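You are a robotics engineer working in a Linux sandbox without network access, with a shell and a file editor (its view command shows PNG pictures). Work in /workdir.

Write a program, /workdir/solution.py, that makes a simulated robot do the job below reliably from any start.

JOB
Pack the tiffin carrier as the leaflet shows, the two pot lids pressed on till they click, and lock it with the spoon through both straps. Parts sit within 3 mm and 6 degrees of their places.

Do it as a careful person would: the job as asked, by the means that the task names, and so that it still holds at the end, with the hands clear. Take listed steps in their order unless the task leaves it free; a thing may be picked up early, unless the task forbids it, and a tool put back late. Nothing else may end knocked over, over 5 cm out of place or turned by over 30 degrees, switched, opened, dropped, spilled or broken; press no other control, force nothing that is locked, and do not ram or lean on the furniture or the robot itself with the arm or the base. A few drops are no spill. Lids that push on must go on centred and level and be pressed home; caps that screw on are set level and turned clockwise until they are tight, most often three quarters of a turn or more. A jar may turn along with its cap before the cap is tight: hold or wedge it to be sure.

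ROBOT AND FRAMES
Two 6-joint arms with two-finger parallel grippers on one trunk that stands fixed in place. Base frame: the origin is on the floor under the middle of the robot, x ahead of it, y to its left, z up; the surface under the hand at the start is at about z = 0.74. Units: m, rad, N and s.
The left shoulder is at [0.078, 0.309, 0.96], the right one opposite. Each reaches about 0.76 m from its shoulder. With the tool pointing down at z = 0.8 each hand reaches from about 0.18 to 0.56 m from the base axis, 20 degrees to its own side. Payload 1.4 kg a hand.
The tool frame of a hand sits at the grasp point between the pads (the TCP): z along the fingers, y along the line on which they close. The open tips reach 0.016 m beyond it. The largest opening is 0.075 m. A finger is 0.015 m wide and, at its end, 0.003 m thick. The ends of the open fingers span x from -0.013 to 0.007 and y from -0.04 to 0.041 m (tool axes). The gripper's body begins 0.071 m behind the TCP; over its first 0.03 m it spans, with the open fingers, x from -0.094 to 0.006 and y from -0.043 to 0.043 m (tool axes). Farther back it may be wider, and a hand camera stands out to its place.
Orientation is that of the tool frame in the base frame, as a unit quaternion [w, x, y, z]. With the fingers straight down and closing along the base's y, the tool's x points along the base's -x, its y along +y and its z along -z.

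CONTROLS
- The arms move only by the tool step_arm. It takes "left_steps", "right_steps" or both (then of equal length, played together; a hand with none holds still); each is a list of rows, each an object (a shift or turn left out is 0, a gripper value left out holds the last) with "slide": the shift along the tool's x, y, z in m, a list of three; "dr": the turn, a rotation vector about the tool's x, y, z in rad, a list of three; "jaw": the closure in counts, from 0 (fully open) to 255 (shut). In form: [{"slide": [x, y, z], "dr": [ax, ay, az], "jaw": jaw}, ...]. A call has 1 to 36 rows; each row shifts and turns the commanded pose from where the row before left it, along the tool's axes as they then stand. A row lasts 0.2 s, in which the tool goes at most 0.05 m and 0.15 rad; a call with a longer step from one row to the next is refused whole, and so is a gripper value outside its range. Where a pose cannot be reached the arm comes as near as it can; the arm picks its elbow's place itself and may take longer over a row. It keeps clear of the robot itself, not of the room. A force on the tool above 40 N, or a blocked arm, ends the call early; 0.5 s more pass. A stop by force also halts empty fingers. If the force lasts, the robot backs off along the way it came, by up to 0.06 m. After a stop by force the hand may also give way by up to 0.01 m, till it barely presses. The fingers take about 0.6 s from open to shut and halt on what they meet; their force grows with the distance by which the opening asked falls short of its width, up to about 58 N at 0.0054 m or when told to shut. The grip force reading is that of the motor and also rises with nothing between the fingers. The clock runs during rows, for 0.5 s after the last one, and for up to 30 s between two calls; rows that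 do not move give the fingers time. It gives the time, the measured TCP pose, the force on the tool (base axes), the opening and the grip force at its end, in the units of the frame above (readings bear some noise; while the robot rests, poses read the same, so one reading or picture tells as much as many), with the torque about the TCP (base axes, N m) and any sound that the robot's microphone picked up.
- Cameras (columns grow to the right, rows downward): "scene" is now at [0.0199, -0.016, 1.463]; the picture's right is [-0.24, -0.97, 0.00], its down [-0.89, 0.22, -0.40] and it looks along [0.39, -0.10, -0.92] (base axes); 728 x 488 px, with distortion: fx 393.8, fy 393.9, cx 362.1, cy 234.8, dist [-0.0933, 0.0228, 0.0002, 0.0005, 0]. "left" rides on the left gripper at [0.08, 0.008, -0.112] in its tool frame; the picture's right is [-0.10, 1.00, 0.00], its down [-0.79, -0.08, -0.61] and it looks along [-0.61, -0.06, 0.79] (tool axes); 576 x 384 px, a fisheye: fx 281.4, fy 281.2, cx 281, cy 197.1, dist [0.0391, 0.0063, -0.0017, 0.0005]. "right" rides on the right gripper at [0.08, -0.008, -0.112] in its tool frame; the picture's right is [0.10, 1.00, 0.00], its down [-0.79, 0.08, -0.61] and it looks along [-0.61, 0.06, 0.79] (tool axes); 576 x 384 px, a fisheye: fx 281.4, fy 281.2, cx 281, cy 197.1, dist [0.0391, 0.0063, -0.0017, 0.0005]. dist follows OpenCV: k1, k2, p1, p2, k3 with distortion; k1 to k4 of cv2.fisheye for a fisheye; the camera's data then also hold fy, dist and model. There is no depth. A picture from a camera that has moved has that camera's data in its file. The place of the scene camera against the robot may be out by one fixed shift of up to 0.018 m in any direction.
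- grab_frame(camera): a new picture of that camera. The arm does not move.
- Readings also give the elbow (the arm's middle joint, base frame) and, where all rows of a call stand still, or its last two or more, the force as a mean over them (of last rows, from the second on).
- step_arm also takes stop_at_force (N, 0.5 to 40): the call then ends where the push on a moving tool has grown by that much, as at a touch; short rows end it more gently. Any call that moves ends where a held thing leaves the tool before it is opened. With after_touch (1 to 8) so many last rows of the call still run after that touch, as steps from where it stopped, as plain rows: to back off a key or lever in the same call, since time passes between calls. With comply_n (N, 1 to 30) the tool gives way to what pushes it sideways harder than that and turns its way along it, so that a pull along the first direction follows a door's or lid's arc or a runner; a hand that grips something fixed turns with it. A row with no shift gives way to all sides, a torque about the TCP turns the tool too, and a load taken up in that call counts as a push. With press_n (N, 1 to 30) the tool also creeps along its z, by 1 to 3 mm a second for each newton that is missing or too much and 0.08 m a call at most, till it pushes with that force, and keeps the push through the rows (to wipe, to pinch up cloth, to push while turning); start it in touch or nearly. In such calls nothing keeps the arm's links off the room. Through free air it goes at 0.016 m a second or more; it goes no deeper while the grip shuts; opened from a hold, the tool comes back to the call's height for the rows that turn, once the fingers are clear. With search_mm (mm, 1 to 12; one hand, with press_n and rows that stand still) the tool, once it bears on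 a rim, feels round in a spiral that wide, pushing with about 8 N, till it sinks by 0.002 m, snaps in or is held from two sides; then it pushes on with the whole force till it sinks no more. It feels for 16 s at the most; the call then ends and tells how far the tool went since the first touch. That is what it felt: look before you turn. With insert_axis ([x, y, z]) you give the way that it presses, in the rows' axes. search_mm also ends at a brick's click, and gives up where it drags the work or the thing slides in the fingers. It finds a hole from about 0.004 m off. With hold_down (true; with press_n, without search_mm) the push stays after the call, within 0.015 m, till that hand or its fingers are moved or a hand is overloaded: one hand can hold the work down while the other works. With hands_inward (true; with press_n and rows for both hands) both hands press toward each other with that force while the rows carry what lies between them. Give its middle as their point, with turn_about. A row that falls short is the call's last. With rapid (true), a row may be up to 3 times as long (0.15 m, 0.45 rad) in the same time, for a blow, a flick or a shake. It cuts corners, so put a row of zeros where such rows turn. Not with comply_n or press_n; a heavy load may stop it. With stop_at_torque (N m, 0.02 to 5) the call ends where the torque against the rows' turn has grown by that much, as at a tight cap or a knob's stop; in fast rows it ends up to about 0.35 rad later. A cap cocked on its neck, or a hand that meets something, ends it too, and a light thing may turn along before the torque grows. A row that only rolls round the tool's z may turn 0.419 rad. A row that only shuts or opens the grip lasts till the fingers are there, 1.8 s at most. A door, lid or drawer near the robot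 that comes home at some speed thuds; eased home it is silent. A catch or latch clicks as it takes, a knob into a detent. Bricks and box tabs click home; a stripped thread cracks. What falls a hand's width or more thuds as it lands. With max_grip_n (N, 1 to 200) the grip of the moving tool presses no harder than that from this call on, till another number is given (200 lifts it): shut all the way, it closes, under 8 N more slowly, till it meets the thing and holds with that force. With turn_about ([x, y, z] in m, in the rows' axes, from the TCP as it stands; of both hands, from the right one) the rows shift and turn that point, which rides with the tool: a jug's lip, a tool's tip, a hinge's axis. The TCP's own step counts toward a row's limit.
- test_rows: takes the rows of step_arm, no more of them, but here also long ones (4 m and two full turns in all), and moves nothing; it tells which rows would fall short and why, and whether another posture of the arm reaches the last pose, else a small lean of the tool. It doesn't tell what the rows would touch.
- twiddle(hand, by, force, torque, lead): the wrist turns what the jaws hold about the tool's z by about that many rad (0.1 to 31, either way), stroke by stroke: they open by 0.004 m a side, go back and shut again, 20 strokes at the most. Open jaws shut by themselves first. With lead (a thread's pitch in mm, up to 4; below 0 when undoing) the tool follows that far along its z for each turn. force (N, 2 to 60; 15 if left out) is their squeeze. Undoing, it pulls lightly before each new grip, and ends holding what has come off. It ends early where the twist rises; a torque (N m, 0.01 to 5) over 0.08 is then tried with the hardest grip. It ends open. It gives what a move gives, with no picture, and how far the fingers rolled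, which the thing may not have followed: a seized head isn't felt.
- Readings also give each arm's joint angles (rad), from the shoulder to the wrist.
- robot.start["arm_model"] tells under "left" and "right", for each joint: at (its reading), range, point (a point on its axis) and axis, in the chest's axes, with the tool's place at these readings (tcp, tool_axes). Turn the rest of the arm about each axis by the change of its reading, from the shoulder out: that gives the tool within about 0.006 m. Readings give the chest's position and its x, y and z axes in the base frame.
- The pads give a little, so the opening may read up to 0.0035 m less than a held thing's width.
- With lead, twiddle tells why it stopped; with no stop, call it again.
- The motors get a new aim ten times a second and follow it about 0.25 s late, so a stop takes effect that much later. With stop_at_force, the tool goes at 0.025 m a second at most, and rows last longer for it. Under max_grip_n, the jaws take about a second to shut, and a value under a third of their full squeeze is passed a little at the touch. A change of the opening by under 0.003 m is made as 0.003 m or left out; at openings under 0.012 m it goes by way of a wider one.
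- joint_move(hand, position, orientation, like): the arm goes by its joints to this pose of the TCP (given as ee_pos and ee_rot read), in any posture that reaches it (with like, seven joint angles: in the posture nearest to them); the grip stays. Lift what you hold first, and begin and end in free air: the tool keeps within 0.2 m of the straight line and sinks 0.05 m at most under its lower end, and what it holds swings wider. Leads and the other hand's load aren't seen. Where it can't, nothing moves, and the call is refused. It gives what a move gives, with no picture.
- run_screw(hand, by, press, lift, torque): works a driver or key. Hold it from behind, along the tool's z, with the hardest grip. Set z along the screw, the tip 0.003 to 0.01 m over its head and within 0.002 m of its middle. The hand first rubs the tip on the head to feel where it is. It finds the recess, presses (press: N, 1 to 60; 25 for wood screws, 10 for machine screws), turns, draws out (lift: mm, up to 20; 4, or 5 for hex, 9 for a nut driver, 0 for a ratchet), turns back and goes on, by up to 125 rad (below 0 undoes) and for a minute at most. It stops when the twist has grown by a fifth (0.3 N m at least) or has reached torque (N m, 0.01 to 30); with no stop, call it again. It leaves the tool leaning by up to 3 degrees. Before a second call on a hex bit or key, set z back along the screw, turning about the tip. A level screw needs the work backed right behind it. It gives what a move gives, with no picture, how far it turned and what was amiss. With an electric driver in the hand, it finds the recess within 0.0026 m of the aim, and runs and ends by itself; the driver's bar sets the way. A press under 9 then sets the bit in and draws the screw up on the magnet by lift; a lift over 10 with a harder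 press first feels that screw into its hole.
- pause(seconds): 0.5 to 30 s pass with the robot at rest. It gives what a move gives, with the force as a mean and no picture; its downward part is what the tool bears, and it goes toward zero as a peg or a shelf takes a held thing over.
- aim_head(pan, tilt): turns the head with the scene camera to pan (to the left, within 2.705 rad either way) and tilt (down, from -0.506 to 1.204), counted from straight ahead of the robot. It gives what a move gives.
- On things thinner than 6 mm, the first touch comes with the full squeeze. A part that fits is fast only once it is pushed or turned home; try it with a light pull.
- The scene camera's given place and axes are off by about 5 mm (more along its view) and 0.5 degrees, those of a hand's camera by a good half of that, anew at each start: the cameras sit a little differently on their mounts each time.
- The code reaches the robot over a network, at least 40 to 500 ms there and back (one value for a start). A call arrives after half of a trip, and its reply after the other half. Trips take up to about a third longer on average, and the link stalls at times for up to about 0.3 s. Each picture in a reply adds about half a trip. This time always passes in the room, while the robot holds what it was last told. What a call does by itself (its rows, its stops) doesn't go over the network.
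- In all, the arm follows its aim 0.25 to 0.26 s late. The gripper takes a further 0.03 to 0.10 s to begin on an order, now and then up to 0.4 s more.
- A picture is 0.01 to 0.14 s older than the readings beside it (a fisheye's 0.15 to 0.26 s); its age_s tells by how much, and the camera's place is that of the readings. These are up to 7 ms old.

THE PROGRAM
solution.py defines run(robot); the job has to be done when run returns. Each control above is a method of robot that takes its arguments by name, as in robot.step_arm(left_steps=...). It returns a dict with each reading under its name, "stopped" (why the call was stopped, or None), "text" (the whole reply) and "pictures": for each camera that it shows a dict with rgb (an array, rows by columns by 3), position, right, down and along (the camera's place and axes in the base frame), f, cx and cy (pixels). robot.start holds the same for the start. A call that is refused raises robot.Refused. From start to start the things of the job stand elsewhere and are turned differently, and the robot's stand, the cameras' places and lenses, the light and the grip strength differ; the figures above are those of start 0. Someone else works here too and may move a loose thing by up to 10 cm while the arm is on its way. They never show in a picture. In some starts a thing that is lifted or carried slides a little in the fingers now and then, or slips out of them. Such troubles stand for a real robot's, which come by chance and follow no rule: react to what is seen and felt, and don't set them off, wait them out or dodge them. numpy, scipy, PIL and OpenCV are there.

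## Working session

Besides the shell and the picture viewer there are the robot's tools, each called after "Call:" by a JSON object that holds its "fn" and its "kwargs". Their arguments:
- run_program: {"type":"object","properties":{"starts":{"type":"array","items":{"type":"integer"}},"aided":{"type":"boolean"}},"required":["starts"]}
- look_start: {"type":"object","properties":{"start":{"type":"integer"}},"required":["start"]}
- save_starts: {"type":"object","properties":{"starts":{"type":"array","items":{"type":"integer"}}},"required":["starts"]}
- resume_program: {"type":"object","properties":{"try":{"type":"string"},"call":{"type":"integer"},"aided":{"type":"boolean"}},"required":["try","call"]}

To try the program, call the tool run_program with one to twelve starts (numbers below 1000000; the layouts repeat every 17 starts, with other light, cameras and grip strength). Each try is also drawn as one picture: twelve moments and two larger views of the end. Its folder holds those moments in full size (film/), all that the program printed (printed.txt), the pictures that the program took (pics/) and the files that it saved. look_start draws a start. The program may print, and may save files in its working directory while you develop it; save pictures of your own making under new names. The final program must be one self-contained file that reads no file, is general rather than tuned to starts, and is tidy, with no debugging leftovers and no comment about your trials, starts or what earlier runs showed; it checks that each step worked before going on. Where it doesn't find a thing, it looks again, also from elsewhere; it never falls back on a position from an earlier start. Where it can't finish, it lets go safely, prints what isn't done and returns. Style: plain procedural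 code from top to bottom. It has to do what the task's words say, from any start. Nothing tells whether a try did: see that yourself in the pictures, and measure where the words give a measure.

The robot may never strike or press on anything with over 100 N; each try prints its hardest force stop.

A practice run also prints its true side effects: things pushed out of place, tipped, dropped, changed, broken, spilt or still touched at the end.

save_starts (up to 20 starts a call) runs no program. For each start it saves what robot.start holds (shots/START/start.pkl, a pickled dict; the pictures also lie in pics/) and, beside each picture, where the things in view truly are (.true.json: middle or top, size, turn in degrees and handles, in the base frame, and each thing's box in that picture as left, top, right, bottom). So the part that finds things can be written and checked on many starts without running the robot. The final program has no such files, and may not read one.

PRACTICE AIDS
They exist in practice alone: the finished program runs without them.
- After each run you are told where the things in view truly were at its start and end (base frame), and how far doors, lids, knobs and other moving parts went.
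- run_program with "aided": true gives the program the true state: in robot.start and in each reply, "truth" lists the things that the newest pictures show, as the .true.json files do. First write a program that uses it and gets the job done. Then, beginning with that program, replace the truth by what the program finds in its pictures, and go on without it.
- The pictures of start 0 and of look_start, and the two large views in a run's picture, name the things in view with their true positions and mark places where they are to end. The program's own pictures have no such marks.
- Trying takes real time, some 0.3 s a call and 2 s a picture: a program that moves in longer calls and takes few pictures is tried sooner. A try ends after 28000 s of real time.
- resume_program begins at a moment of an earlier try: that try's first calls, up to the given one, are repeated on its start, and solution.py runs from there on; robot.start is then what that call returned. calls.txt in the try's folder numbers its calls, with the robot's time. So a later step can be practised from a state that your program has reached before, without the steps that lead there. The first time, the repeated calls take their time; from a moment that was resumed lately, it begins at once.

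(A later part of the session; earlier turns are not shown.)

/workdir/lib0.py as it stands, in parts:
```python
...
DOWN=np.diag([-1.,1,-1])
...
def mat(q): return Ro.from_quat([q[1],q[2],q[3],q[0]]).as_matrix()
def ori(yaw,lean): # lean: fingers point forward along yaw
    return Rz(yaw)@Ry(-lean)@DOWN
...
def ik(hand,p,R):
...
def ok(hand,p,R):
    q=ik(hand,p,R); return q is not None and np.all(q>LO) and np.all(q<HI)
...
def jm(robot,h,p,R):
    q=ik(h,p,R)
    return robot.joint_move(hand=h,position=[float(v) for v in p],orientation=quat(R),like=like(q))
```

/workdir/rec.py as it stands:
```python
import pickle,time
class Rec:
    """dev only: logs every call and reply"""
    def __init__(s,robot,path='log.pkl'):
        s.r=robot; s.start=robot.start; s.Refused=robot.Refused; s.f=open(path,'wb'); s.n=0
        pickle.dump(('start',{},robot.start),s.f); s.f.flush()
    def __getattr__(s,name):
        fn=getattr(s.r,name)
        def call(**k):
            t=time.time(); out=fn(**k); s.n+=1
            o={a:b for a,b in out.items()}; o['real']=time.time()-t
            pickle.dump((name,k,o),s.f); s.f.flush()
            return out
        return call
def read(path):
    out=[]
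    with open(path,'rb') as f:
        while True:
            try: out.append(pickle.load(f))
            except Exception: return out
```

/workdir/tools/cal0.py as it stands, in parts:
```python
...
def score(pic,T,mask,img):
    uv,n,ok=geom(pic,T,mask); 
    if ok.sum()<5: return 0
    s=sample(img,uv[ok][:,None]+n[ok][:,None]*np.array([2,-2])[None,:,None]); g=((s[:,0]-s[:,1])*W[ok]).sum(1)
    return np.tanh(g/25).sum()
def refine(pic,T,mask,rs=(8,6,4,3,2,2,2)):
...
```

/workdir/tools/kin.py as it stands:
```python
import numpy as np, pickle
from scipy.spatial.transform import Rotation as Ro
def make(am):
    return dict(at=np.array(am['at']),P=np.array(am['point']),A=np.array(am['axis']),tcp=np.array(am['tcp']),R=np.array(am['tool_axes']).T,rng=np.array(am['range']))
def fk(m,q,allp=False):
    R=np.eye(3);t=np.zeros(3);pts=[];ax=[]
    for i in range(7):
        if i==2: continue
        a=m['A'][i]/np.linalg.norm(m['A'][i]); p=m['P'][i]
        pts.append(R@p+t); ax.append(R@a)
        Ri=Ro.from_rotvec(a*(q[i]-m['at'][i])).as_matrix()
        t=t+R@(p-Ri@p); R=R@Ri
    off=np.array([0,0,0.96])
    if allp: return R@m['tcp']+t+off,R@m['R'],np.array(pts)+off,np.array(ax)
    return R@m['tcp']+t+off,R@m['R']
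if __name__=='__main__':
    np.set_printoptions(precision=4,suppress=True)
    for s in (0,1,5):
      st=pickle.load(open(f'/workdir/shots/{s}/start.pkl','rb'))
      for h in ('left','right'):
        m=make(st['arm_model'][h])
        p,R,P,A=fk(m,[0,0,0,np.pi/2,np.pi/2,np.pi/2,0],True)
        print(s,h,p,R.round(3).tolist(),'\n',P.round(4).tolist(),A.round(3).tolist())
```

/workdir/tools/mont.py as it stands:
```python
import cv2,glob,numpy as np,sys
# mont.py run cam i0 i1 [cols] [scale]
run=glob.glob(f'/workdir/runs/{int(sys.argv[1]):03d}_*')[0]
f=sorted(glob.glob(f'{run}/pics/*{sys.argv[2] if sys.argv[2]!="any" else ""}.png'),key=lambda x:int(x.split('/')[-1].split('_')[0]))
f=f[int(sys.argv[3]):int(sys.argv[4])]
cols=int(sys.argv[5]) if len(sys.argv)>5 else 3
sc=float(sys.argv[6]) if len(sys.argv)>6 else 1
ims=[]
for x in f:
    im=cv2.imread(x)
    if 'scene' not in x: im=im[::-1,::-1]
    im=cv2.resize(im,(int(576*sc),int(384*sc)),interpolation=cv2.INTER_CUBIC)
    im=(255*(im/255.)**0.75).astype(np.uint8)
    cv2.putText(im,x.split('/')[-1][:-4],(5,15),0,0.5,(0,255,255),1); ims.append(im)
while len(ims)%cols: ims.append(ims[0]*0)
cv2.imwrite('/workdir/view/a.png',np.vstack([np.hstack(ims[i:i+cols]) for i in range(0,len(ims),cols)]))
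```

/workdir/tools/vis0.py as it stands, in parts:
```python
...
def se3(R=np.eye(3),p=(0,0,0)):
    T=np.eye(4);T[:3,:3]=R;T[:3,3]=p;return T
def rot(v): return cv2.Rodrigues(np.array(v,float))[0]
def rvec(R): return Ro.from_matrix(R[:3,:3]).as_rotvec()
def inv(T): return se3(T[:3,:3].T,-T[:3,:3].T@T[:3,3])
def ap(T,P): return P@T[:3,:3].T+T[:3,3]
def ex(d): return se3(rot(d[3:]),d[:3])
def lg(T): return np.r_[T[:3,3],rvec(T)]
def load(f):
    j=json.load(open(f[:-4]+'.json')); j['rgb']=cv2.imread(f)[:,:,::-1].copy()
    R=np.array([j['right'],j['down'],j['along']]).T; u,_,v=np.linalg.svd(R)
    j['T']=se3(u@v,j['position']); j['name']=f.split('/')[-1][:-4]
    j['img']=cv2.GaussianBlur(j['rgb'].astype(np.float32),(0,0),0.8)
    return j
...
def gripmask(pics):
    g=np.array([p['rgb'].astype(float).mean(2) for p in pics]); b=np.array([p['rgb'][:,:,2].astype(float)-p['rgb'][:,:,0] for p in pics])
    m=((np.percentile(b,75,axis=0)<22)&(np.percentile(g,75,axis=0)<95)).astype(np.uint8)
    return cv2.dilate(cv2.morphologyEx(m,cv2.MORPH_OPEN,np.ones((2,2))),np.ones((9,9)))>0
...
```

```bash
cd /workdir; df -h . | tail -1; cat > tools/servo0.py <<'E'
import sys; sys.path.insert(0,'/workdir')
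from lib0 import *; from rec import read
import collections
for run in ('005_start12','005_start29'):
    L=read(f'/workdir/runs/{run}/log.pkl')
    d=collections.defaultdict(list)
    for n,k,o in L[1:]: d[n].append(o['real'])
    print({n:(len(v),round(np.mean(v),2)) for n,v in d.items()})
    cmd={};prev={}
    E={'left':[],'right':[]}
    for n,k,o in L[1:]:
        if n=='joint_move':
            h=k['hand']; cmd[h]=(np.array(k['position']),mat(k['orientation']))
        elif n=='step_arm':
            h=list(k)[0][:-6]; p,R=cmd[h]
            for r in k[h+'_steps']:
                p=p+R@np.array(r.get('slide',[0,0,0])); R=R@Ro.from_rotvec(r.get('dr',[0,0,0])).as_matrix()
            cmd[h]=(p,R)
        else: continue
        qc=ik(h,*cmd[h]); q=np.delete(o[h+'_joint angles'],2)
        if run=='005_start12' and h=='right' and n=='step_arm' and len(E[h])<100: print(n[:4],((q-qc)*1000).round(0),((qc-prev[h])*1000).round(0),((np.array(o[h+'_ee_pos'])-cmd[h][0])*1000).round(1),o[h+'_force'])
        if h in prev: E[h].append((n=='joint_move',q-qc,qc-prev[h],qc))
        prev[h]=qc
    for h in E:
        e=np.array([x[1] for x in E[h] if x[0]]);s=np.sign([x[2] for x in E[h] if x[0]])
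        for j in range(6):
            A=np.c_[np.ones(len(e)),s[:,j]]; c=np.linalg.lstsq(A,e[:,j],rcond=None)[0]; print(h,j,(c*1000).round(1),(1000*np.std(e[:,j]-A@c)).round(1),end=' | ')
        print()
E
python tools/servo0.py
```

```text
/dev/vda        252G  1.6G   80G   2% /
{'joint_move': (65, np.float64(1.23)), 'pause': (52, np.float64(0.93)), 'grab_frame': (92, np.float64(1.1)), 'step_arm': (192, np.float64(0.73))}
step [-2. -2. -9.  6. -7.  4.] [-5. -5.  6. -1. -0. -5.] [1.8 0.3 2.8] [0.8, -0.7, 0.8]
step [-1.  0. -9.  7. -7.  3.] [-5. -5.  6. -1. -0. -5.] [1.4 0.5 1.5] [1.5, -0.9, 0.9]
step [ 2.  5. -8.  6. -7.  3.] [-5. -5.  6. -1. -0. -5.] [1.8 1.2 0.7] [2.0, 0.0, -0.3]
step [ 5. 10. -9.  6. -6.  4.] [-5. -5.  6. -1. -0. -5.] [ 1.9  2.  -0.9] [1.4, -0.4, 1.1]
step [ 3. 15. -9.  7. -6.  2.] [-5. -5.  6. -1. -0. -5.] [ 1.4  1.6 -1.5] [2.9, -0.9, -0.5]
step [ 1. 10. -2.  6. -6. -1.] [ 5.  5. -6.  1.  0.  5.] [-0.1  1.7 -1.8] [0.8, -0.9, 0.0]
step [-1.  5.  4.  5. -7. -6.] [ 5.  5. -6.  1.  0.  5.] [-1.7  1.5 -2. ] [0.0, -0.1, -0.6]
step [-4.  0.  8.  4. -7. -9.] [ 5.  5. -6.  1.  0.  5.] [-3.3  1.3 -2.3] [-0.4, 0.3, -1.7]
step [ -6.  -4.   9.   3.  -7. -10.] [ 5.  5. -6.  1.  0.  5.] [-3.2  1.  -1.4] [-2.6, 0.2, -0.7]
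step [ -6.  -7.   7.   1.  -8. -10.] [ 5.  5. -6.  1.  0.  5.] [-1.8  0.7  0.5] [-2.4, 1.5, -0.9]
step [-3. -7. 10.  0. -8. -8.] [ 5.  5. -6.  1.  0.  5.] [-1.8  1.1 -0.1] [-2.2, 1.2, -0.3]
step [-4. -8.  7. -0. -8. -6.] [ 5.  5. -6.  1.  0.  5.] [-1.2  0.8  0.4] [-3.4, -0.4, -1.2]
step [ -2. -10.   9.   1.  -9.  -6.] [ 5.  5. -6.  1.  0.  5.] [-1.3  1.7  0.7] [-4.0, 1.3, -1.1]
step [-1. -9.  9. -3. -9. -6.] [ 5.  5. -7.  1.  0.  5.] [-1.6  1.8 -0.4] [-3.2, 0.5, -1.0]
step [-2. -7. 11. -4. -9. -6.] [ 4.  5. -7.  1.  0.  4.] [-1.6  1.9 -0.8] [-1.8, 1.1, 0.5]
step [ 1. -2.  4. -3. -9. -4.] [-4. -5.  7. -1. -0. -4.] [ 0.2  2.  -0.5] [-1.2, 0.8, -1.5]
step [ 1.  2. -2. -1. -9.  1.] [-5. -5.  7. -1. -0. -5.] [ 1.4  1.7 -0.3] [0.6, -0.1, -0.2]
step [ 5.  6. -9. -0. -8.  4.] [-5. -5.  6. -1. -0. -5.] [3.1 1.8 0. ] [2.1, -1.0, -0.1]
step [  6.  11. -11.   1.  -8.   5.] [-5. -5.  6. -1. -0. -5.] [ 3.8  1.5 -0.4] [3.0, -0.6, 0.2]
step [  8.  12. -10.   2.  -8.   6.] [-5. -5.  6. -1. -0. -5.] [ 3.1  2.7 -1.1] [2.3, -0.3, 0.0]
step [  4.  14. -12.   4.  -8.   3.] [ 5. -5.  6. -1.  0.  5.] [ 3.1  1.6 -0.7] [2.3, -1.3, 0.4]
step [  1.  13. -11.   5.  -8.  -2.] [ 5. -5.  6. -1.  0.  5.] [ 1.8  0.5 -1. ] [4.4, -1.2, 0.1]
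step [  0.  16. -15.   6.  -9.  -6.] [ 5. -5.  6. -1.  0.  5.] [ 2.6 -0.3 -0.6] [2.1, -1.3, 0.0]
step [ -5.  14. -12.   7.  -9.  -8.] [ 5. -5.  6. -1.  0.  5.] [ 1.3 -0.4 -1. ] [1.8, -1.2, -0.2]
step [ -5.  14.  -9.   7. -10.  -9.] [ 5. -5.  6. -1.  0.  5.] [ 1.  -0.5 -1.3] [1.4, -2.1, -1.0]
step [ 0.  9. -3.  6. -9. -4.] [-5.  5. -6.  1. -0. -5.] [ 0.2  1.3 -1.4] [0.7, -0.4, 0.3]
step [ 1.  4.  2.  5. -9.  1.] [-5.  5. -6.  1. -0. -5.] [-0.7  2.6 -1.6] [-0.6, 0.5, -0.9]
step [ 5. -2.  6.  4. -8.  3.] [-5.  5. -6.  1. -0. -5.] [-1.2  4.1 -1.5] [-0.7, 1.0, -1.3]
step [ 6. -6.  7.  3. -8.  3.] [-5.  5. -6.  1. -0. -5.] [-1.   3.9 -0.5] [-1.1, 0.7, 1.0]
step [ 5. -9. 11. -1. -8.  3.] [-5.  5. -6.  1. -0. -5.] [-1.4  3.7 -0.2] [-2.2, 2.1, -0.7]
step [ 6. -9. 11.  0. -7.  5.] [-5.  5. -6.  1. -0. -5.] [-1.2  4.3 -0.4] [-1.3, 1.3, 0.0]
step [ 8. -8. 10. -1. -7.  5.] [-5.  5. -6.  1. -0. -5.] [-0.7  3.9 -0.6] [-2.8, 2.4, -0.8]
step [ 7. -7.  9. -2. -7.  6.] [-5.  5. -6.  1. -0. -5.] [-0.5  3.9 -0.4] [-1.1, 1.9, -1.8]
step [ 6. -7. 12. -3. -7.  5.] [-5.  5. -6.  1. -0. -5.] [-0.9  3.8 -0.7] [-2.3, 1.2, -0.6]
step [  7. -10.  10.  -4.  -6.   6.] [-4.  5. -6.  1. -0. -4.] [-0.3  3.6  0.1] [-2.9, 2.1, -0.4]
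step [ 3. -4.  3. -2. -7.  1.] [ 4. -5.  6. -1.  0.  4.] [0.4 1.6 0.2] [-0.5, 0.3, 0.2]
step [ 1.  1. -3. -1. -7. -3.] [ 5. -5.  6. -1.  0.  5.] [1.5 0.7 0.2] [-0.9, 0.0, 0.5]
step [-1.  6. -9.  0. -7. -8.] [ 5. -5.  6. -1.  0.  5.] [ 2.3 -0.7  0.2] [1.8, -1.1, 0.4]
step [ -6.  11. -10.   1.  -7. -11.] [ 5. -5.  6. -1.  0.  5.] [ 1.5 -1.8 -1. ] [3.1, -3.4, 1.2]
step [-4. 14. -7.  2. -8. -8.] [ 5. -5.  6. -1.  0.  5.] [ 1.  -0.7 -1.7] [2.6, -1.7, 0.7]
step [ -4.  11.  -8.   7.  -8. -11.] [ 0.  3.  5. -8.  0.  0.] [ 0.5 -0.9 -0.5] [2.1, -0.8, 0.5]
step [ -5.   8. -10.   8.  -8. -11.] [ 0.  3.  5. -8.  0.  0.] [ 0.5 -0.9  0.1] [1.6, -0.7, 1.0]
step [ -5.   5. -13.   9.  -8. -12.] [ 0.  3.  5. -8.  0.  0.] [ 1.4 -1.7  1.4] [0.6, -1.4, 1.0]
step [ -6.   2.  -8.  10.  -8. -10.] [ 0.  3.  5. -8.  0.  0.] [ 0.1 -0.8  1.2] [0.7, -0.9, -0.1]
step [-4. -1. -7.  9. -8. -9.] [ 0.  3.  5. -8.  0.  0.] [-0.1 -0.4  1.8] [0.9, -0.7, 1.2]
step [-4.  2. -2.  3. -8. -8.] [-0. -3. -5.  8. -0. -0.] [ 0.  -0.3 -0.1] [-0.4, -0.3, 0.4]
step [-3.  5.  3. -3. -8. -8.] [-0. -3. -5.  8. -0. -0.] [-0.1 -0.1 -1.9] [0.1, -0.8, -1.6]
step [-7.  8.  8. -6. -8. -9.] [-0. -3. -5.  8. -0. -0.] [-1.4 -0.  -3.6] [0.5, -0.1, -1.5]
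step [-2. 11. 11. -7. -8. -7.] [-0. -3. -5.  8. -0. -0.] [-2.   1.1 -5.4] [0.0, -0.9, -2.3]
step [-4. 14. 14. -6. -8. -6.] [-0. -3. -5.  8. -0. -0.] [-2.9  1.5 -6.4] [-0.3, -0.8, -1.5]
step [-5. 15. 12. -5. -8. -6.] [-0. -3. -5.  8. -0. -0.] [-2.8  1.5 -6.6] [-0.7, 0.7, -1.8]
step [-1. 13. 14. -6. -8. -5.] [-0. -3. -5.  8. -0. -0.] [-2.6  2.2 -6.2] [-2.0, 0.3, -1.9]
step [-2. 15. 10. -7. -8. -5.] [-0. -3. -5.  8. -0. -0.] [-2.   1.5 -6.4] [-0.3, -0.6, -2.1]
step [-2. 14. 11. -6. -8. -4.] [-0. -3. -5.  8. -0. -0.] [-2.2  1.6 -6.8] [-0.5, 0.4, -0.9]
step [-3. 14. 15. -7. -8. -4.] [-0. -3. -5.  8. -0. -0.] [-2.5  1.7 -6.7] [-0.5, -0.3, -0.6]
step [-2. 11. 10. -1. -8. -4.] [ 0.  3.  5. -8.  0.  0.] [-2.5  1.6 -4.8] [0.7, -0.2, -1.1]
step [-2.  8.  5.  7. -8. -5.] [ 0.  3.  5. -8.  0.  0.] [-2.5  1.6 -2.8] [-0.4, 0.1, -1.0]
step [-1.  6. -0.  8. -8. -5.] [ 0.  3.  5. -8.  0.  0.] [-1.2  1.3 -0.9] [0.6, -0.3, -0.6]
step [-1.  3. -5.  6. -8. -6.] [ 0.  3.  5. -8.  0.  0.] [0.4 0.3 0.5] [1.8, -2.3, 0.8]
step [ -2.  -0. -10.   9.  -8.  -6.] [ 0.  3.  5. -8.  0.  0.] [ 1.3 -0.2  2.5] [0.0, -1.5, 1.1]
step [ -6.   6. -13.  11. -13.  -6.] [ 4. -6.  7. -8.  7.  4.] [ 1.  -0.2  1.5] [3.4, -1.9, 0.4]
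step [ -5.   8.  -6.   7. -11.  -8.] [ 4. -6.  7. -8.  7.  4.] [-0.3  0.2 -1.2] [0.7, -0.9, 0.0]
step [ -4.  14. -11.  11. -11. -10.] [ 4. -6.  7. -8.  7.  4.] [ 0.2  0.1 -1.6] [1.4, -1.8, 1.5]
step [-1.  8. -3.  2. -4. -6.] [-4.  6. -7.  8. -7. -4.] [ 0.2  0.1 -1.6] [1.8, -2.0, 0.1]
step [ 1.  2.  4. -1.  3. -1.] [-4.  6. -7.  8. -7. -4.] [-1.3  0.4 -1.7] [-0.4, 0.5, -0.3]
step [ 1. -4. 11. -5.  6.  4.] [-4.  6. -7.  8. -7. -4.] [-2.4  0.7 -1.3] [-1.4, 0.5, -1.0]
step [  5. -10.  16.  -9.  13.   8.] [-4.  6. -7.  9. -7. -4.] [-2.4  0.6 -1. ] [-1.8, 0.3, -1.8]
step [  6. -15.  18. -13.  12.  12.] [-4.  6. -7.  9. -7. -4.] [-1.9  1.1  0. ] [-1.5, 1.3, -0.4]
step [  6. -10.  13. -10.  13.   5.] [-4.  6. -7.  9. -7. -4.] [-1.3  0.3 -0.2] [-0.9, 1.4, 0.5]
step [ 2. -4.  5. -2.  6.  1.] [ 4. -6.  7. -9.  7.  4.] [-1.2  0.3 -0.2] [-0.2, 1.5, -1.0]
step [-2.  1. -0.  3. -1. -4.] [ 4. -6.  7. -9.  7.  4.] [-0.3  0.  -0.1] [0.9, 0.2, -0.4]
left 0 [ 0.4 -3.1] 2.1 | left 1 [-0.4 -8.1] 4.6 | left 2 [  0.7 -10.1] 3.8 | left 3 [-4.2 -4.4] 4.1 | left 4 [-1.  -6.4] 4.6 | left 5 [-0.4 -5. ] 5.0 | 
right 0 [ 0.1 -4. ] 1.9 | right 1 [ 0.3 -8.8] 4.5 | right 2 [  0.7 -11. ] 2.9 | right 3 [-1.7 -4. ] 4.8 | right 4 [-0.9 -7.4] 2.4 | right 5 [-0.3 -6.2] 2.3 | 
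{'joint_move': (65, np.float64(1.36)), 'pause': (52, np.float64(0.98)), 'grab_frame': (92, np.float64(1.17)), 'step_arm': (192, np.float64(0.8))}
left 0 [-0.  -3.3] 1.6 | left 1 [-0.9 -7.5] 4.6 | left 2 [  1.9 -10. ] 3.7 | left 3 [-4.4 -4.7] 4.2 | left 4 [-1.7 -6. ] 5.1 | left 5 [-1. -6.] 4.8 | 
right 0 [ 0.  -4.5] 2.0 | right 1 [ 0.1 -8.5] 4.1 | right 2 [  0.9 -10.2] 3.7 | right 3 [-1.6 -3.9] 4.8 | right 4 [ 0.1 -8. ] 2.7 | right 5 [ 0.1 -5.9] 2.4 | 
```

```bash
cd /workdir; cat > tools/cal1.py <<'E'
from cal0 import *
from rec import read
from lib0 import ik,mat
import kin
def mk(p):
    j=dict(p); R=np.array([j['right'],j['down'],j['along']]).T; u,_,v=np.linalg.svd(R)
    j['T']=se3(u@v,j['position']); j['img']=cv2.GaussianBlur(j['rgb'].astype(np.float32),(0,0),0.8); return j
for run in ('005_start12','005_start29'):
    L=read(f'/workdir/runs/{run}/log.pkl'); st=L[0][2]; out={}
    for h in('left','right'):
        m=kin.make(st['arm_model'][h]); p,R=kin.fk(m,m['at']); mount=inv(se3(R,p))@mk(st['pictures'][h])['T']
        print(h,'mount',mount[:3].round(4).tolist())
        pics=[];last=None
        for n,k,o in L[1:]:
            if n=='grab_frame':
                if k['camera']==h: j=mk(o['pictures'][h]); j['r']=last; pics.append(j)
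            else: last=o
        mask=gripmask(pics[:26]); rng=np.random.default_rng(0); res=[]
        for pic in pics:
            img=cv2.GaussianBlur(pic['img'],(0,0),2)
            cand=[pic['T']@ex(np.r_[rng.normal(0,0.005,3),rng.normal(0,0.04,3)]) for i in range(600)]
            sc=[score(pic,T,mask,img) for T in cand]; best=None
            for i in np.argsort(sc)[-6:]:
                try: r=refine(pic,cand[i],mask)
                except Exception as e: continue
                if best is None or r[2]>best[2]: best=r
            res.append(dict(T=best[0],Tr=pic['T'],sd=best[3],n=best[2],q=np.delete(pic['r'][h+'_joint angles'],2),mount=mount))
        out[h]=res
    pickle.dump(out,open(f'/workdir/view/{run}.pkl','wb'))
E
cat > tools/cal2.py <<'E'
from vis0 import *
import pickle
from lib0 import ik,DOWN
from scipy.optimize import least_squares
def chain(h,q):
    s=1 if h=='left' else -1
    T=se3(rot([0,0,-s*q[0]]),[0.06,0.3*s,0.96]);F=[(T,np.array([0,0,-s]))]
    T=T@se3(rot([0,q[1],0]),[0.02,0,0]);F.append((T,np.array([0,1,0])))
    T=T@se3(rot([0,q[2]-np.pi/2,0]),[0,0,0.264]);F.append((T,np.array([0,1,0])))
    T=T@se3(rot([0,q[3]-np.pi/2,0]),[0.245,0,0.06]);F.append((T,np.array([0,1,0])))
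    T=T@se3(rot([s*(q[4]-np.pi/2),0,0]),[0,0,-0.074]);F.append((T,np.array([s,0,0])))
    T=T@se3(rot([0,0,s*q[5]]));F.append((T,np.array([0,0,s])))
    return T@se3(DOWN,[-0.044,0,-0.1663]),F
MASS=[(1,1.3,[0,0,0.132]),(2,1.0,[0.13,0,0.05]),(3,0.45,[0,0,-0.05]),(4,0.35,[0,0,-0.03]),(5,0.75,[-0.02,0,-0.08])]
def grav(F):
    t=np.zeros(6)
    for i,m,c in MASS:
        p=ap(F[i][0],np.array(c))
        for j in range(i+1): t[j]+=np.cross(p-F[j][0][:3,3],[0,0,-9.81*m])@(F[j][0][:3,:3]@F[j][1])
    return t
if __name__=='__main__':
  for run in ('005_start12','005_start29'):
    D=pickle.load(open(f'/workdir/view/{run}.pkl','rb'))
    for h in D:
        d=[x for x in D[h][:26] if x['n']>90 and x['sd'][:3].max()<0.0012]; mount=d[0]['mount']
        for x in d:
            A=x['Tr']@inv(mount); x['qq']=ik(h,A[:3,3],A[:3,:3]); x['g']=grav(chain(h,x['qq'])[1])
        def pred(x,v,mode):
            q=x['qq']+v[:6]
            if mode>=1: q=q+v[12:18]*x['g']*[0,0.1,0.2,1,1,1]
            if mode>=2: q=q+v[18:24]*np.tanh(x['g']/0.05)
            T=chain(h,q)[0]
            if mode>=3: T=ex(v[24:30])@T
            return T@ex(v[6:12])@mount
        for mode in(0,1,2,3):
            f=lambda v:np.r_[np.concatenate([lg(inv(pred(x,v,mode)@inv(mount))@x['T']@inv(mount))/([0.001]*3+[0.003]*3) for x in d]),v/np.r_[[0.04]*6,[0.004]*3,[0.01]*3,[0.02]*6,[0.01]*6,[0.005]*3,[0.01]*3]]
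            r=least_squares(f,np.zeros(30),x_scale=0.01); e=r.fun[:-30].reshape(-1,6)*([1]*3+[0.172]*3)
            print(run,h,len(d),mode,'res',e.std(0).round(2),'off',(r.x[:6]*1000).round(0),'mount',(r.x[6:12]*1000).round(1),*[(r.x[12+6*i:18+6*i]*1000).round(0) for i in range(mode)])
E
cd tools; python cal1.py; python cal2.py
```

```text
left mount [[-0.0967, -0.7872, -0.609, 0.0802], [0.9953, -0.0765, -0.0592, 0.0069], [0.0001, -0.612, 0.791, -0.1121]]
right mount [[0.098, -0.7871, -0.609, 0.0801], [0.9952, 0.0773, 0.06, -0.0079], [-0.0002, -0.6119, 0.7909, -0.1122]]
left mount [[-0.0966, -0.7872, -0.6091, 0.0804], [0.9953, -0.0764, -0.0591, 0.0086], [-0.0, -0.612, 0.7909, -0.1124]]
right mount [[0.0984, -0.7869, -0.6093, 0.08], [0.9952, 0.0778, 0.0602, -0.0076], [-0.0, -0.6122, 0.7907, -0.1121]]
005_start12 left 21 0 res [2.29 1.95 1.61 0.21 0.48 0.15] off [  3. -19.  37. -44.  -1.  22.] mount [ 0.7 -1.8 -7.6 -6.6 -7.9 -0.9]
005_start12 left 21 1 res [2.4  1.89 1.32 0.24 0.37 0.14] off [  4. -29.  29. -46.  -2.  24.] mount [ 0.5 -1.4 -7.4 -7.2 -6.1 -1.1] [-0. 14.  9. 15. -1. -0.]
005_start12 left 21 2 res [2.4  1.89 1.32 0.23 0.36 0.14] off [  4. -27.  29. -46.  -2.  24.] mount [ 0.5 -1.4 -7.3 -7.4 -6.4 -1.1] [-0. 14.  7. 10.  1. -4.] [ 0. -2.  2.  2. -1.  0.]
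005_start12 left 21 3 res [0.38 0.41 0.42 0.09 0.1  0.09] off [-14.   8.  -8. -35. -13.  15.] mount [-0.1  0.7 -2.2 -5.6 -4.1 -1.1] [ 0.  7. 13. 10. 12. -3.] [-0.  0. -1.  0.  0.  1.] [  8.   5.  -1.   4. -19.  -7.]
005_start12 right 13 0 res [1.27 1.71 1.78 0.37 0.3  0.28] off [  8.  14. -11.  21.  18.  -2.] mount [ -3.2  -3.    2.    0.5 -11.1   0.7]
005_start12 right 13 1 res [1.33 1.7  1.63 0.37 0.29 0.21] off [ 7. 11.  4. 24. 17. -4.] mount [ -3.4  -2.8   2.8   2.  -10.4   0.5] [  0.   5. -19.   8.  -1.  43.]
005_start12 right 13 2 res [1.39 1.54 1.6  0.31 0.29 0.17] off [ 8. 11.  5. 23. 17. -4.] mount [-3.  -2.7  2.4  0.8 -9.4  0.5] [ -0.   5. -19.   0. -33.  -0.] [0. 1. 0. 3. 8. 6.]
005_start12 right 13 3 res [1.11 0.57 1.22 0.16 0.27 0.14] off [-13.  11.  -1.  16.  22.  -7.] mount [-0.6 -2.9  1.   1.6 -3.3  0.4] [ 0.  8.  2.  6.  1. -2.] [ 0.  1. -0.  2.  2.  3.] [ 15.   5.  -0.   5. -17.  18.]
005_start29 left 22 0 res [2.49 1.67 1.52 0.23 0.52 0.15] off [  7. -15.  33. -45.  -1.  28.] mount [ 2.6 -3.4 -5.8 -2.2 -6.3 -0.8]
005_start29 left 22 1 res [2.58 1.69 1.28 0.24 0.41 0.14] off [  8. -26.  25. -45.  -1.  28.] mount [ 2.3 -3.1 -5.5 -2.5 -5.2 -0.9] [-0. 15.  9. 14. -4.  2.]
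005_start29 left 22 2 res [2.58 1.7  1.28 0.24 0.41 0.14] off [  8. -25.  24. -45.  -1.  28.] mount [ 2.2 -3.1 -5.5 -2.6 -5.5 -0.9] [ 0. 15.  9. 12. -1. -2.] [ 0. -2.  1.  1. -1.  1.]
005_start29 left 22 3 res [0.4  0.54 0.49 0.09 0.1  0.1 ] off [-14.   5.  -4. -36. -14.  17.] mount [ 2.1 -0.6 -1.  -1.5 -3.4 -0.9] [-0.  9. 12. 12.  9. -0.] [-0.  0. -0. -0.  0.  1.] [  8.   4.  -1.   5. -19.  -8.]
005_start29 right 13 0 res [1.29 1.79 1.67 0.37 0.27 0.28] off [11. 12. -6. 17. 20. -0.] mount [-6.5 -0.3  6.   2.6 -7.4  0.1]
005_start29 right 13 1 res [1.32 1.79 1.57 0.36 0.27 0.21] off [10.  7.  5. 20. 19. -2.] mount [-6.8 -0.2  6.7  4.2 -6.7 -0.1] [  0.   8. -14.   6.   1.  45.]
005_start29 right 13 2 res [1.44 1.53 1.54 0.3  0.26 0.16] off [10.  7.  5. 18. 19. -2.] mount [-6.4 -0.   6.3  2.9 -5.4 -0.1] [  0.   7. -14.  -1. -35.   0.] [-0.  0.  0.  3.  9.  6.]
005_start29 right 13 3 res [0.97 0.51 1.06 0.12 0.22 0.15] off [-12.   4.   2.  16.  23.  -5.] mount [-3.7 -0.1  3.6  3.9  0.  -0.3] [ 0. 12.  3.  6. -1. -1.] [-0.  0.  0.  2.  2.  3.] [ 16.   4.  -3.   4. -16.  19.]
```

```bash
cd /workdir/tools; cat > cal3.py <<'E'
from cal2 import *
for run in ('005_start12',):
    D=pickle.load(open(f'/workdir/view/{run}.pkl','rb'))
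    d=D['right'][26:]; mount=d[0]['mount']
    for x in d[::2]:
        A=x['Tr']@inv(mount);B=x['T']@inv(mount)
        print((A[:3,3]*1000).round(1),((B[:3,3]-A[:3,3])*1000).round(1),np.degrees(rvec(B@inv(A))).round(2),(1000*(ik('right',B[:3,3],B[:3,:3])-ik('right',A[:3,3],A[:3,:3]))).round(1),round(x['n']))
DD={}
for h in('left','right'):
    DD[h]=[]
    for ri,run in enumerate(('005_start12','005_start29')):
        D=pickle.load(open(f'/workdir/view/{run}.pkl','rb'))
        for i,x in enumerate(D[h][:27]):
            if x['n']>60 and x['sd'][:3].max()<0.002:
                A=x['Tr']@inv(x['mount']); x['qq']=ik(h,A[:3,3],A[:3,:3]); x['g']=grav(chain(h,x['qq'])[1]); x['ri']=ri; x['dir']=np.sign(x['q']-D[h][i-1]['q']); DD[h].append(x)
Q0=np.array([0,0.3,1.5,1,1.57,0])
def pred(h,x,v,use):
    q=x['qq']+v[:6]
    if 'g' in use: q=q+v[18:24]*x['g']*[0,0.1,0.2,1,1,1]
    if 'sg' in use: q=q+v[24:30]*np.tanh(x['g']/0.05)
    if 'gain' in use: q=q+v[30:36]*(x['qq']-Q0)
    if 'dir' in use: q=q+v[36:42]*x['dir']
    if 'sin' in use: q=q+v[48:54]*np.sin(x['qq'])+v[54:60]*np.cos(x['qq'])
    T=chain(h,q)[0]
    if 'base' in use: B=se3(np.eye(3),[0.06,0.3 if h=='left' else -0.3,0.92]); T=B@ex(v[42:48])@inv(B)@T
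    return T@ex(v[6+6*x['ri']:12+6*x['ri']])@x['mount']
sig=np.r_[[0.04]*6,([0.003]*3+[0.006]*3)*2,[0.02]*6,[0.01]*6,[0.02]*6,[0.01]*6,[0.005]*3,[0.01]*3,[0.02]*12]
for h in DD:
  d=DD[h]
  for use in (['g','base'],['g','gain'],['g','sin'],['g','base','gain'],['g','base','dir'],['g','base','sg'],['g','base','sin'],['g','base','sin','sg','dir']):
    W=np.array([np.hypot(x['sd']*0.3,[0.0003]*3+[0.001]*3) for x in d])
    E=lambda v:np.array([lg(inv(pred(h,x,v,use))@x['T']) for x in d])
    r=least_squares(lambda v:np.r_[(E(v)/W).ravel(),v/sig],np.zeros(60),x_scale=0.01,loss='soft_l1'); e=E(r.x)
    print(h,len(d),use,'cost %.0f'%r.cost,(np.median(abs(e),0)*1.48*1000).round(2))
    if len(use)==5 or use==['g','base','gain']: print((r.x.reshape(-1,6)*1000).round(0))
E
python cal3.py
```

```text
[ 299.9 -450.4  902.7] [ 0.6 -1.2 -0.9] [0.21 1.31 0.3 ] [  2.1  24.7 -23.   20.4   7.3  -3.6] 180
[ 296.2 -450.5  900.2] [ 1.2 -0.  -1.1] [0.26 1.33 0.61] [  6.6  25.2 -22.3  20.1   6.9  -4.4] 182
[ 291.8 -451.2  897.6] [ 1.3  0.3 -1.1] [0.22 1.35 0.59] [  8.5  25.1 -21.7  19.3   8.   -2.1] 188
[ 292.7 -450.5  897.2] [ 0.3 -0.8 -0.7] [0.27 1.3  0.48] [  2.6  23.3 -21.5  20.8   6.6  -6.1] 186
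[ 294.9 -449.4  898.4] [ 0.3 -1.6 -0.8] [0.25 1.24 0.37] [ -0.   23.7 -22.1  19.8   6.2  -6.8] 196
[ 300.2 -448.4  900.1] [ 0.3 -1.7 -0.9] [0.29 1.24 0.41] [ -0.8  24.4 -22.7  20.4   5.2  -8.3] 175
[ 304.2 -446.5  901.4] [ 0.4 -1.7 -1.7] [0.24 1.32 0.4 ] [  0.   26.2 -21.6  18.3   6.4  -7.4] 174
[ 307.9 -445.4  900.2] [ 0.6 -1.6 -0.9] [0.18 1.3  0.38] [  0.8  25.1 -24.1  21.    7.1  -6.3] 164
[ 307.2 -446.4  900.3] [ 1.4 -0.5 -1. ] [0.2  1.29 0.53] [  5.1  25.8 -24.2  20.4   6.8  -4.6] 169
[ 305.8 -447.8  899.8] [ 2.2  0.3 -0.7] [0.21 1.3  0.67] [  8.7  26.6 -26.6  22.    6.8  -3.4] 174
[ 302.4 -446.8  899.2] [ 1.2 -0.5 -1.1] [0.24 1.29 0.61] [  4.9  25.3 -23.   20.    6.3  -6.2] 170
[ 300.9 -444.4  899.4] [ 0.5 -1.5 -0.9] [0.21 1.32 0.43] [  1.   25.4 -23.5  20.8   7.   -6.9] 172
[ 298.  -440.6  898.7] [ 0.6 -1.7 -1. ] [0.21 1.36 0.39] [  0.7  26.7 -24.   20.6   7.2  -6.4] 180
[ 297.4 -441.8  898.5] [ 1.1 -0.7 -0.9] [0.25 1.29 0.64] [  4.1  25.5 -23.6  20.6   6.1  -7.3] 179
[ 298.5 -444.3  899.5] [ 1.  -0.3 -0.9] [0.24 1.28 0.67] [  5.3  24.2 -21.9  20.    6.2  -6.8] 176
[ 299.7 -447.3  899.6] [ 1.2 -0.4 -0.9] [0.22 1.24 0.62] [  5.3  24.2 -22.5  19.6   6.4  -6. ] 178
[ 301.3 -451.7  899.7] [ 1.5 -0.2 -1. ] [0.25 1.27 0.65] [  6.3  25.2 -23.5  20.3   6.3  -5.4] 172
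[ 303.  -455.8  900. ] [ 1.4  0.2 -1. ] [0.17 1.29 0.59] [  8.1  24.1 -22.4  19.7   8.1  -2.6] 172
[ 303.4 -455.1  900.1] [ 1.1 -0.6 -1. ] [0.19 1.34 0.48] [  5.2  25.5 -24.1  21.    8.2  -3.7] 172
[ 302.1 -453.5  899.1] [ 0.6 -1.6 -1.2] [0.26 1.32 0.39] [  0.8  26.3 -23.8  20.5   6.7  -6.5] 188
left 48 ['g', 'base'] cost 197 [0.69 0.44 0.34 1.38 1.31 1.52]
left 48 ['g', 'gain'] cost 936 [1.32 2.25 1.9  7.17 3.87 2.45]
left 48 ['g', 'sin'] cost 898 [1.33 1.72 2.33 6.71 1.86 2.16]
left 48 ['g', 'base', 'gain'] cost 195 [0.72 0.43 0.31 1.47 1.34 1.21]
[[ -5.   1.   5. -37. -15.  18.]
 [  1.   1.  -3.  -5.  -3.   0.]
 [  2.  -1.  -1.  -1.  -2.  -1.]
 [ -0.  20.   4.  10.  15.  15.]
 [  0.  -0.  -0.   0.  -0.   0.]
 [ -0. -10.  -1.   1.  -0.   0.]
 [ -0.   0.   0.   0.   0.  -0.]
 [ -7.   1.   1.   3. -24.   0.]
 [  0.   0.   0.   0.   0.   0.]
 [  0.   0.   0.   0.   0.   0.]]
left 48 ['g', 'base', 'dir'] cost 187 [0.7  0.54 0.41 1.48 1.53 1.28]
left 48 ['g', 'base', 'sg'] cost 196 [0.67 0.44 0.31 1.44 1.29 1.44]
left 48 ['g', 'base', 'sin'] cost 191 [0.73 0.45 0.34 1.34 1.27 1.16]
left 48 ['g', 'base', 'sin', 'sg', 'dir'] cost 175 [0.67 0.47 0.4  1.24 1.21 1.37]
[[  0.   2.   0. -13. -17.  19.]
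 [  1.   1.  -2.  -5.  -3.   0.]
 [  2.  -1.  -1.  -1.  -2.  -1.]
 [ -0.  19.   5.  11.   9. -12.]
 [ -0.   0.   0.  -0.   1.   3.]
 [ -0.   0.   0.  -0.  -0.  -0.]
 [ -1.  -0.  -0.   0.  -1.  -1.]
 [ -6.   0.   1.   2. -26.  -0.]
 [ -1.  -8.   4. -22.   2.   1.]
 [ -7.   3.  -0. -10.   2.  -0.]]
right 47 ['g', 'base'] cost 509 [0.95 1.69 0.65 4.46 3.53 2.31]
right 47 ['g', 'gain'] cost 759 [1.08 1.59 1.34 5.15 3.6  4.91]
right 47 ['g', 'sin'] cost 740 [1.25 1.8  1.4  6.47 4.32 5.61]
right 47 ['g', 'base', 'gain'] cost 488 [1.07 1.6  0.55 4.33 3.59 2.6 ]
[[  9.  19.  16.  -0.  26.  -3.]
 [  1.  -3.  -0.  -2.   1.   0.]
 [ -3.   1.   5.   2.   5.  -0.]
 [ -0.   2.  -2.  20.  28.   6.]
 [  0.   0.   0.  -0.   0.   0.]
 [ -2.   9.   4.  12.  11.  -2.]
 [  0.  -0.  -0.   0.   0.  -0.]
 [  6.   1.   1.   5. -23.   1.]
 [  0.   0.   0.   0.   0.   0.]
 [  0.   0.   0.   0.   0.   0.]]
right 47 ['g', 'base', 'dir'] cost 462 [0.9  1.56 0.77 3.81 2.8  1.58]
right 47 ['g', 'base', 'sg'] cost 499 [1.07 1.63 0.71 3.66 2.96 2.08]
right 47 ['g', 'base', 'sin'] cost 482 [0.99 1.67 0.54 4.29 2.9  2.5 ]
right 47 ['g', 'base', 'sin', 'sg', 'dir'] cost 424 [1.29 1.8  0.72 3.83 1.6  1.36]
[[ 11.  22.  11.  14.  16.  -2.]
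 [  0.  -3.   0.  -2.   2.   0.]
 [ -3.   1.   5.   3.   5.   0.]
 [ -0.   1.  -5.  14.  24.   8.]
 [ -0.   1.   1.   2.   2.  -1.]
 [  0.   0.  -0.  -0.   0.   0.]
 [ -2.  -1.  -0.   0.  -1.  -1.]
 [  6.   1.   1.   4. -23.   1.]
 [  0.  12.   8.  -8.   8.  -1.]
 [ -3.  -6.  -6. -17. -15.  -2.]]
```

```bash
cd /workdir/tools; cat > cal12.py <<'E'
from cal2 import *
B0=lambda h: se3(np.eye(3),[0.06,0.3 if h=='left' else -0.3,0.92])
def tool(h,q,v):
    g=grav(chain(h,q)[1]); return B0(h)@ex(v[18:24])@inv(B0(h))@chain(h,q+v[:6]+v[12:18]*g*[0,0.1,0.2,1,1,1])[0]
if __name__=='__main__':
  D=pickle.load(open(f'/workdir/view/005_start12.pkl','rb'));out={}
  sig=np.r_[[0.04]*6,[0.003]*3,[0.006]*3,[0.02]*6,[0.007]*3,[0.02]*3]
  for h in D:
    d=[x for x in D[h][:28] if x['n']>60 and x['sd'][:3].max()<0.002]
    for x in d: A=x['Tr']@inv(x['mount']); x['qq']=ik(h,A[:3,3],A[:3,:3])
    W=np.array([np.hypot(x['sd']*0.3,[0.0005]*3+[0.002]*3) for x in d])
    r=least_squares(lambda v:np.r_[(np.array([lg(inv(tool(h,x['qq'],v)@ex(v[6:12])@x['mount'])@x['T']) for x in d])/W).ravel(),v/sig],np.zeros(24),x_scale=0.01)
    out[h]=(r.x,d[0]['mount'])
  pickle.dump(out,open('/workdir/view/cal12.pkl','wb'))
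E
python cal12.py; cd ..; cat >> lib0.py <<'E'
def aim(h,cam,target,off=18):
    d=np.array(target,float)-cam; yaw=np.arctan2(d[1],d[0]); lean=np.arctan2(np.hypot(d[0],d[1]),-d[2])-np.radians(off)
    R=ori(yaw,lean); return np.array(cam)-R@np.array([0.08,0,-0.112]),R
E
cat > plan6.py <<'E'
from lib0 import *
seq=[('left',(0.2,0.55,1.03),ori(1.0,0.2),0),('right',(0.3,-0.35,1.05),ori(0,0.2),0)]
def A(h,cam,t,off=18,pic=1): seq.append((h,*aim(h,np.array(cam),t,off),pic))
# strap tops: frame (0.424,-0.16) yaw -97 -> right strap (0.4167,-0.2196)
A('right',(0.39,-0.40,1.06),(0.417,-0.22,0.95),10)
A('right',(0.39,-0.38,1.0),(0.417,-0.22,0.95),10)
A('right',(0.37,-0.38,0.98),(0.417,-0.22,0.95),8)
A('right',(0.33,-0.42,1.0),(0.417,-0.22,0.95),15,0)
A('right',(0.30,-0.36,0.98),(0.417,-0.22,0.95),10)
A('right',(0.30,-0.40,0.98),(0.424,-0.16,0.75),15)
A('right',(0.33,-0.36,0.86),(0.424,-0.16,0.75),15)
A('right',(0.36,-0.38,0.82),(0.424,-0.16,0.75),15)
A('right',(0.26,-0.34,0.85),(0.284,-0.147,0.76),15)
A('right',(0.26,-0.36,0.81),(0.284,-0.147,0.76),15)
A('right',(0.3,-0.40,0.9),(0.5,-0.45,0.76),15,0)
A('right',(0.42,-0.48,0.90),(0.526,-0.502,0.756),20)
A('right',(0.40,-0.47,0.86),(0.526,-0.502,0.756),20)
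A('right',(0.35,-0.47,0.80),(0.526,-0.502,0.756),12)
A('right',(0.45,-0.32,0.85),(0.526,-0.502,0.756),20)
A('right',(0.25,-0.45,0.80),(0.328,-0.618,0.75),12)
A('right',(0.25,-0.40,0.9),(0.5,-0.45,0.76),15,0)
seq.append(('right',(0.3,-0.35,1.05),ori(0,0.2),0))
seq.append(('right',(0.3,-0.12,1.03),ori(0.6,0),0))
A('left',(0.3,0.35,0.95),(0.3,0.18,0.76),15)
A('left',(0.33,0.38,0.82),(0.312,0.181,0.76),12)
A('left',(0.36,0.38,0.82),(0.567,0.172,0.76),12)
A('left',(0.3,0.35,1.0),(0.3,0.18,0.76),15,0)
A('left',(0.28,0.24,1.12),(0.3,-0.12,1.12),16,0)
if __name__=='__main__':
    for h,p,R,_ in seq: print(h,np.round(p,3),ok(h,p,R),ik(h,p,R))
E
python plan6.py
cat > solution.py <<'E'
import sys,os,time
sys.path.insert(0,'/workdir')
from lib0 import *
from rec import Rec
from plan6 import seq
def run(robot):
    robot=Rec(robot)
    def go(h,p,R):
        try: jm(robot,h,np.array(p),R)
        except Exception as e: print(e)
    def pic(h): robot.pause(seconds=0.5); robot.grab_frame(camera=h)
    for h,p,R,f in seq:
        go(h,p,R)
        if f: pic(h)
    for jaw in (0,255):
        robot.step_arm(right_steps=[{'jaw':jaw}],left_steps=[{'jaw':255}])
        for yaw in (-1.2,-0.6,0,0.785,1.57,2.35):
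            R=ori(yaw,0); go('right',np.array((0.32,-0.12,1.03))+0.044*R[:,0],R); pic('left')
    for jaw in (255,200,150,100,50,0):
        robot.step_arm(right_steps=[{'jaw':jaw}],left_steps=[{'jaw':jaw}]); pic('left'); robot.grab_frame(camera='right')
E
```

```text
left [0.2  0.55 1.03] True [-1.0583  0.0562  1.5525  1.3332  1.5592 -0.0571]
right [ 0.3  -0.35  1.05] True [-0.1973 -0.0811  1.606   1.4205  1.5318 -0.1935]
right [ 0.41  -0.265  1.047] False [-0.176   0.2938  1.3161  1.5627  0.7186 -1.6119]
right [ 0.413 -0.246  1.02 ] True [-0.2137  0.2824  1.5473  1.4024  0.4755 -1.6725]
right [ 0.407 -0.254  1.021] True [-0.2927  0.195   1.7362  1.2317  0.3177 -1.5932]
right [ 0.384 -0.295  1.018] True [-0.3842  0.0761  1.7917  1.2245  0.4878 -1.515 ]
right [ 0.385 -0.259  1.018] True [-0.2827 -0.309   2.3107  0.2869  0.5275 -0.6465]
right [ 0.359 -0.285  0.933] True [-0.1337 -0.0278  2.0656  0.8759  1.0068 -1.1613]
right [ 0.388 -0.236  0.846] True [-0.0781  0.1818  2.3269  0.2524  0.794  -1.0523]
right [ 0.398 -0.248  0.829] True [-0.1976  0.394   2.1922  0.4195  0.5641 -1.4103]
right [ 0.277 -0.204  0.84 ] True [-0.0125 -0.0419  2.5946  0.4566  0.7026 -1.3982]
right [ 0.275 -0.224  0.828] True [-0.2412  0.2023  2.5354  0.64    0.5063 -1.8393]
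right [ 0.43  -0.432  0.868] True [-0.3674  0.1576  2.2532  0.022   1.4909 -0.0928]
right [ 0.527 -0.502  0.816] True [-0.4112  0.9521  1.0752  0.8247  1.511  -0.1979]
right [ 0.523 -0.501  0.806] True [-0.4273  0.7356  1.5774  0.2887  1.4783 -0.153 ]
right [ 0.483 -0.494  0.823] True [-0.5251  0.5213  2.348  -0.8235  1.2613 -0.1554]
right [ 0.502 -0.445  0.826] True [-0.1609  0.5984  1.7857  0.2784  2.2085  0.8534]
right [ 0.307 -0.573  0.82 ] True [-0.6831  0.322   2.7306 -0.9643  1.971   0.2183]
right [ 0.384 -0.427  0.88 ] True [-0.4337 -0.0757  2.4952 -0.0707  1.4009 -0.1651]
right [ 0.3  -0.35  1.05] True [-0.1973 -0.0811  1.606   1.4205  1.5318 -0.1935]
right [ 0.3  -0.12  1.03] False [0.6379 0.3021 1.2758 1.5637 1.5708 0.0379]
left [0.3   0.228 0.886] True [ 0.1495 -0.0621  2.2605  0.868   1.1083 -1.4035]
left [0.318 0.244 0.836] False [-0.248   0.4607  2.1356  1.0899  0.5964 -2.2027]
left [0.455 0.285 0.849] True [-0.2612  0.3383  2.421  -0.4699  0.6523 -0.6074]
left [0.3   0.236 0.923] True [ 0.1952 -0.1019  2.1321  1.0398  1.2233 -1.3631]
left [0.287 0.11  1.166] True [ 0.1895 -0.2966  1.7077  1.0283  0.3694 -0.834 ]
```

Call:
{"fn": "run_program", "kwargs": {"starts": [12]}}

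```text
start 12: the program ran to its end; ended at 93 s after 122 calls; force stops 0; side effects: none; picture: runs/006_start12/film.png
truly, at the start (base frame, m): tiffin frame middle [0.424, -0.16, 0.854], turned -97.0 degrees; rice tier middle [0.494, -0.006, 0.765], turned -94.0 degrees; inner lid middle [0.248, -0.329, 0.747], turned -173.0 degrees; curry tier middle [0.567, 0.172, 0.765], turned -116.0 degrees; inner lid middle [0.412, -0.447, 0.747], turned -84.0 degrees; chapati tier middle [0.307, 0.014, 0.765], turned -93.0 degrees; inner lid middle [0.5, -0.315, 0.747], turned -96.0 degrees; empty tier middle [0.312, 0.181, 0.765], turned -96.0 degrees; green chutney pot middle [0.197, 0.211, 0.753], turned 7.0 degrees; red pickle pot middle [0.473, 0.321, 0.753], turned -23.0 degrees; top lid middle [0.328, -0.618, 0.75], turned 29.0 degrees; carrying handle middle [0.284, -0.147, 0.764], turned -99.0 degrees; locking spoon middle [0.526, -0.502, 0.756], turned -107.0 degrees; green pot lid middle [0.231, -0.442, 0.745], turned 72.0 degrees; red pot lid middle [0.541, -0.199, 0.745], turned 178.0 degrees; tiffin leaflet middle [0.7, -0.223, 0.873], turned -95.0 degrees
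truly, at the end (base frame, m): tiffin frame middle [0.424, -0.16, 0.854], turned -97.0 degrees; rice tier middle [0.494, -0.006, 0.765], turned -94.0 degrees; inner lid middle [0.248, -0.329, 0.747], turned -173.0 degrees; curry tier middle [0.567, 0.172, 0.765], turned -116.0 degrees; inner lid middle [0.412, -0.447, 0.747], turned -84.0 degrees; chapati tier middle [0.307, 0.014, 0.765], turned -93.0 degrees; inner lid middle [0.5, -0.315, 0.747], turned -96.0 degrees; empty tier middle [0.312, 0.181, 0.765], turned -96.0 degrees; green chutney pot middle [0.197, 0.211, 0.753], turned 7.0 degrees; red pickle pot middle [0.473, 0.321, 0.753], turned -23.0 degrees; top lid middle [0.328, -0.618, 0.75], turned 29.0 degrees; carrying handle middle [0.284, -0.147, 0.764], turned -99.0 degrees; locking spoon middle [0.526, -0.502, 0.756], turned -107.0 degrees; green pot lid middle [0.231, -0.442, 0.745], turned 72.0 degrees; red pot lid middle [0.541, -0.199, 0.745], turned 178.0 degrees; tiffin leaflet middle [0.7, -0.223, 0.873], turned -95.0 degrees
it found no way there; nothing moved
it found no way there; nothing moved
it found no way there; nothing moved
```

```bash
cd /workdir; python tools/mont.py 6 right 1 13 3 1; cp view/a.png view/b.png;  python tools/mont.py 6 left 4 16 3 1
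```

```text
(no output)
```

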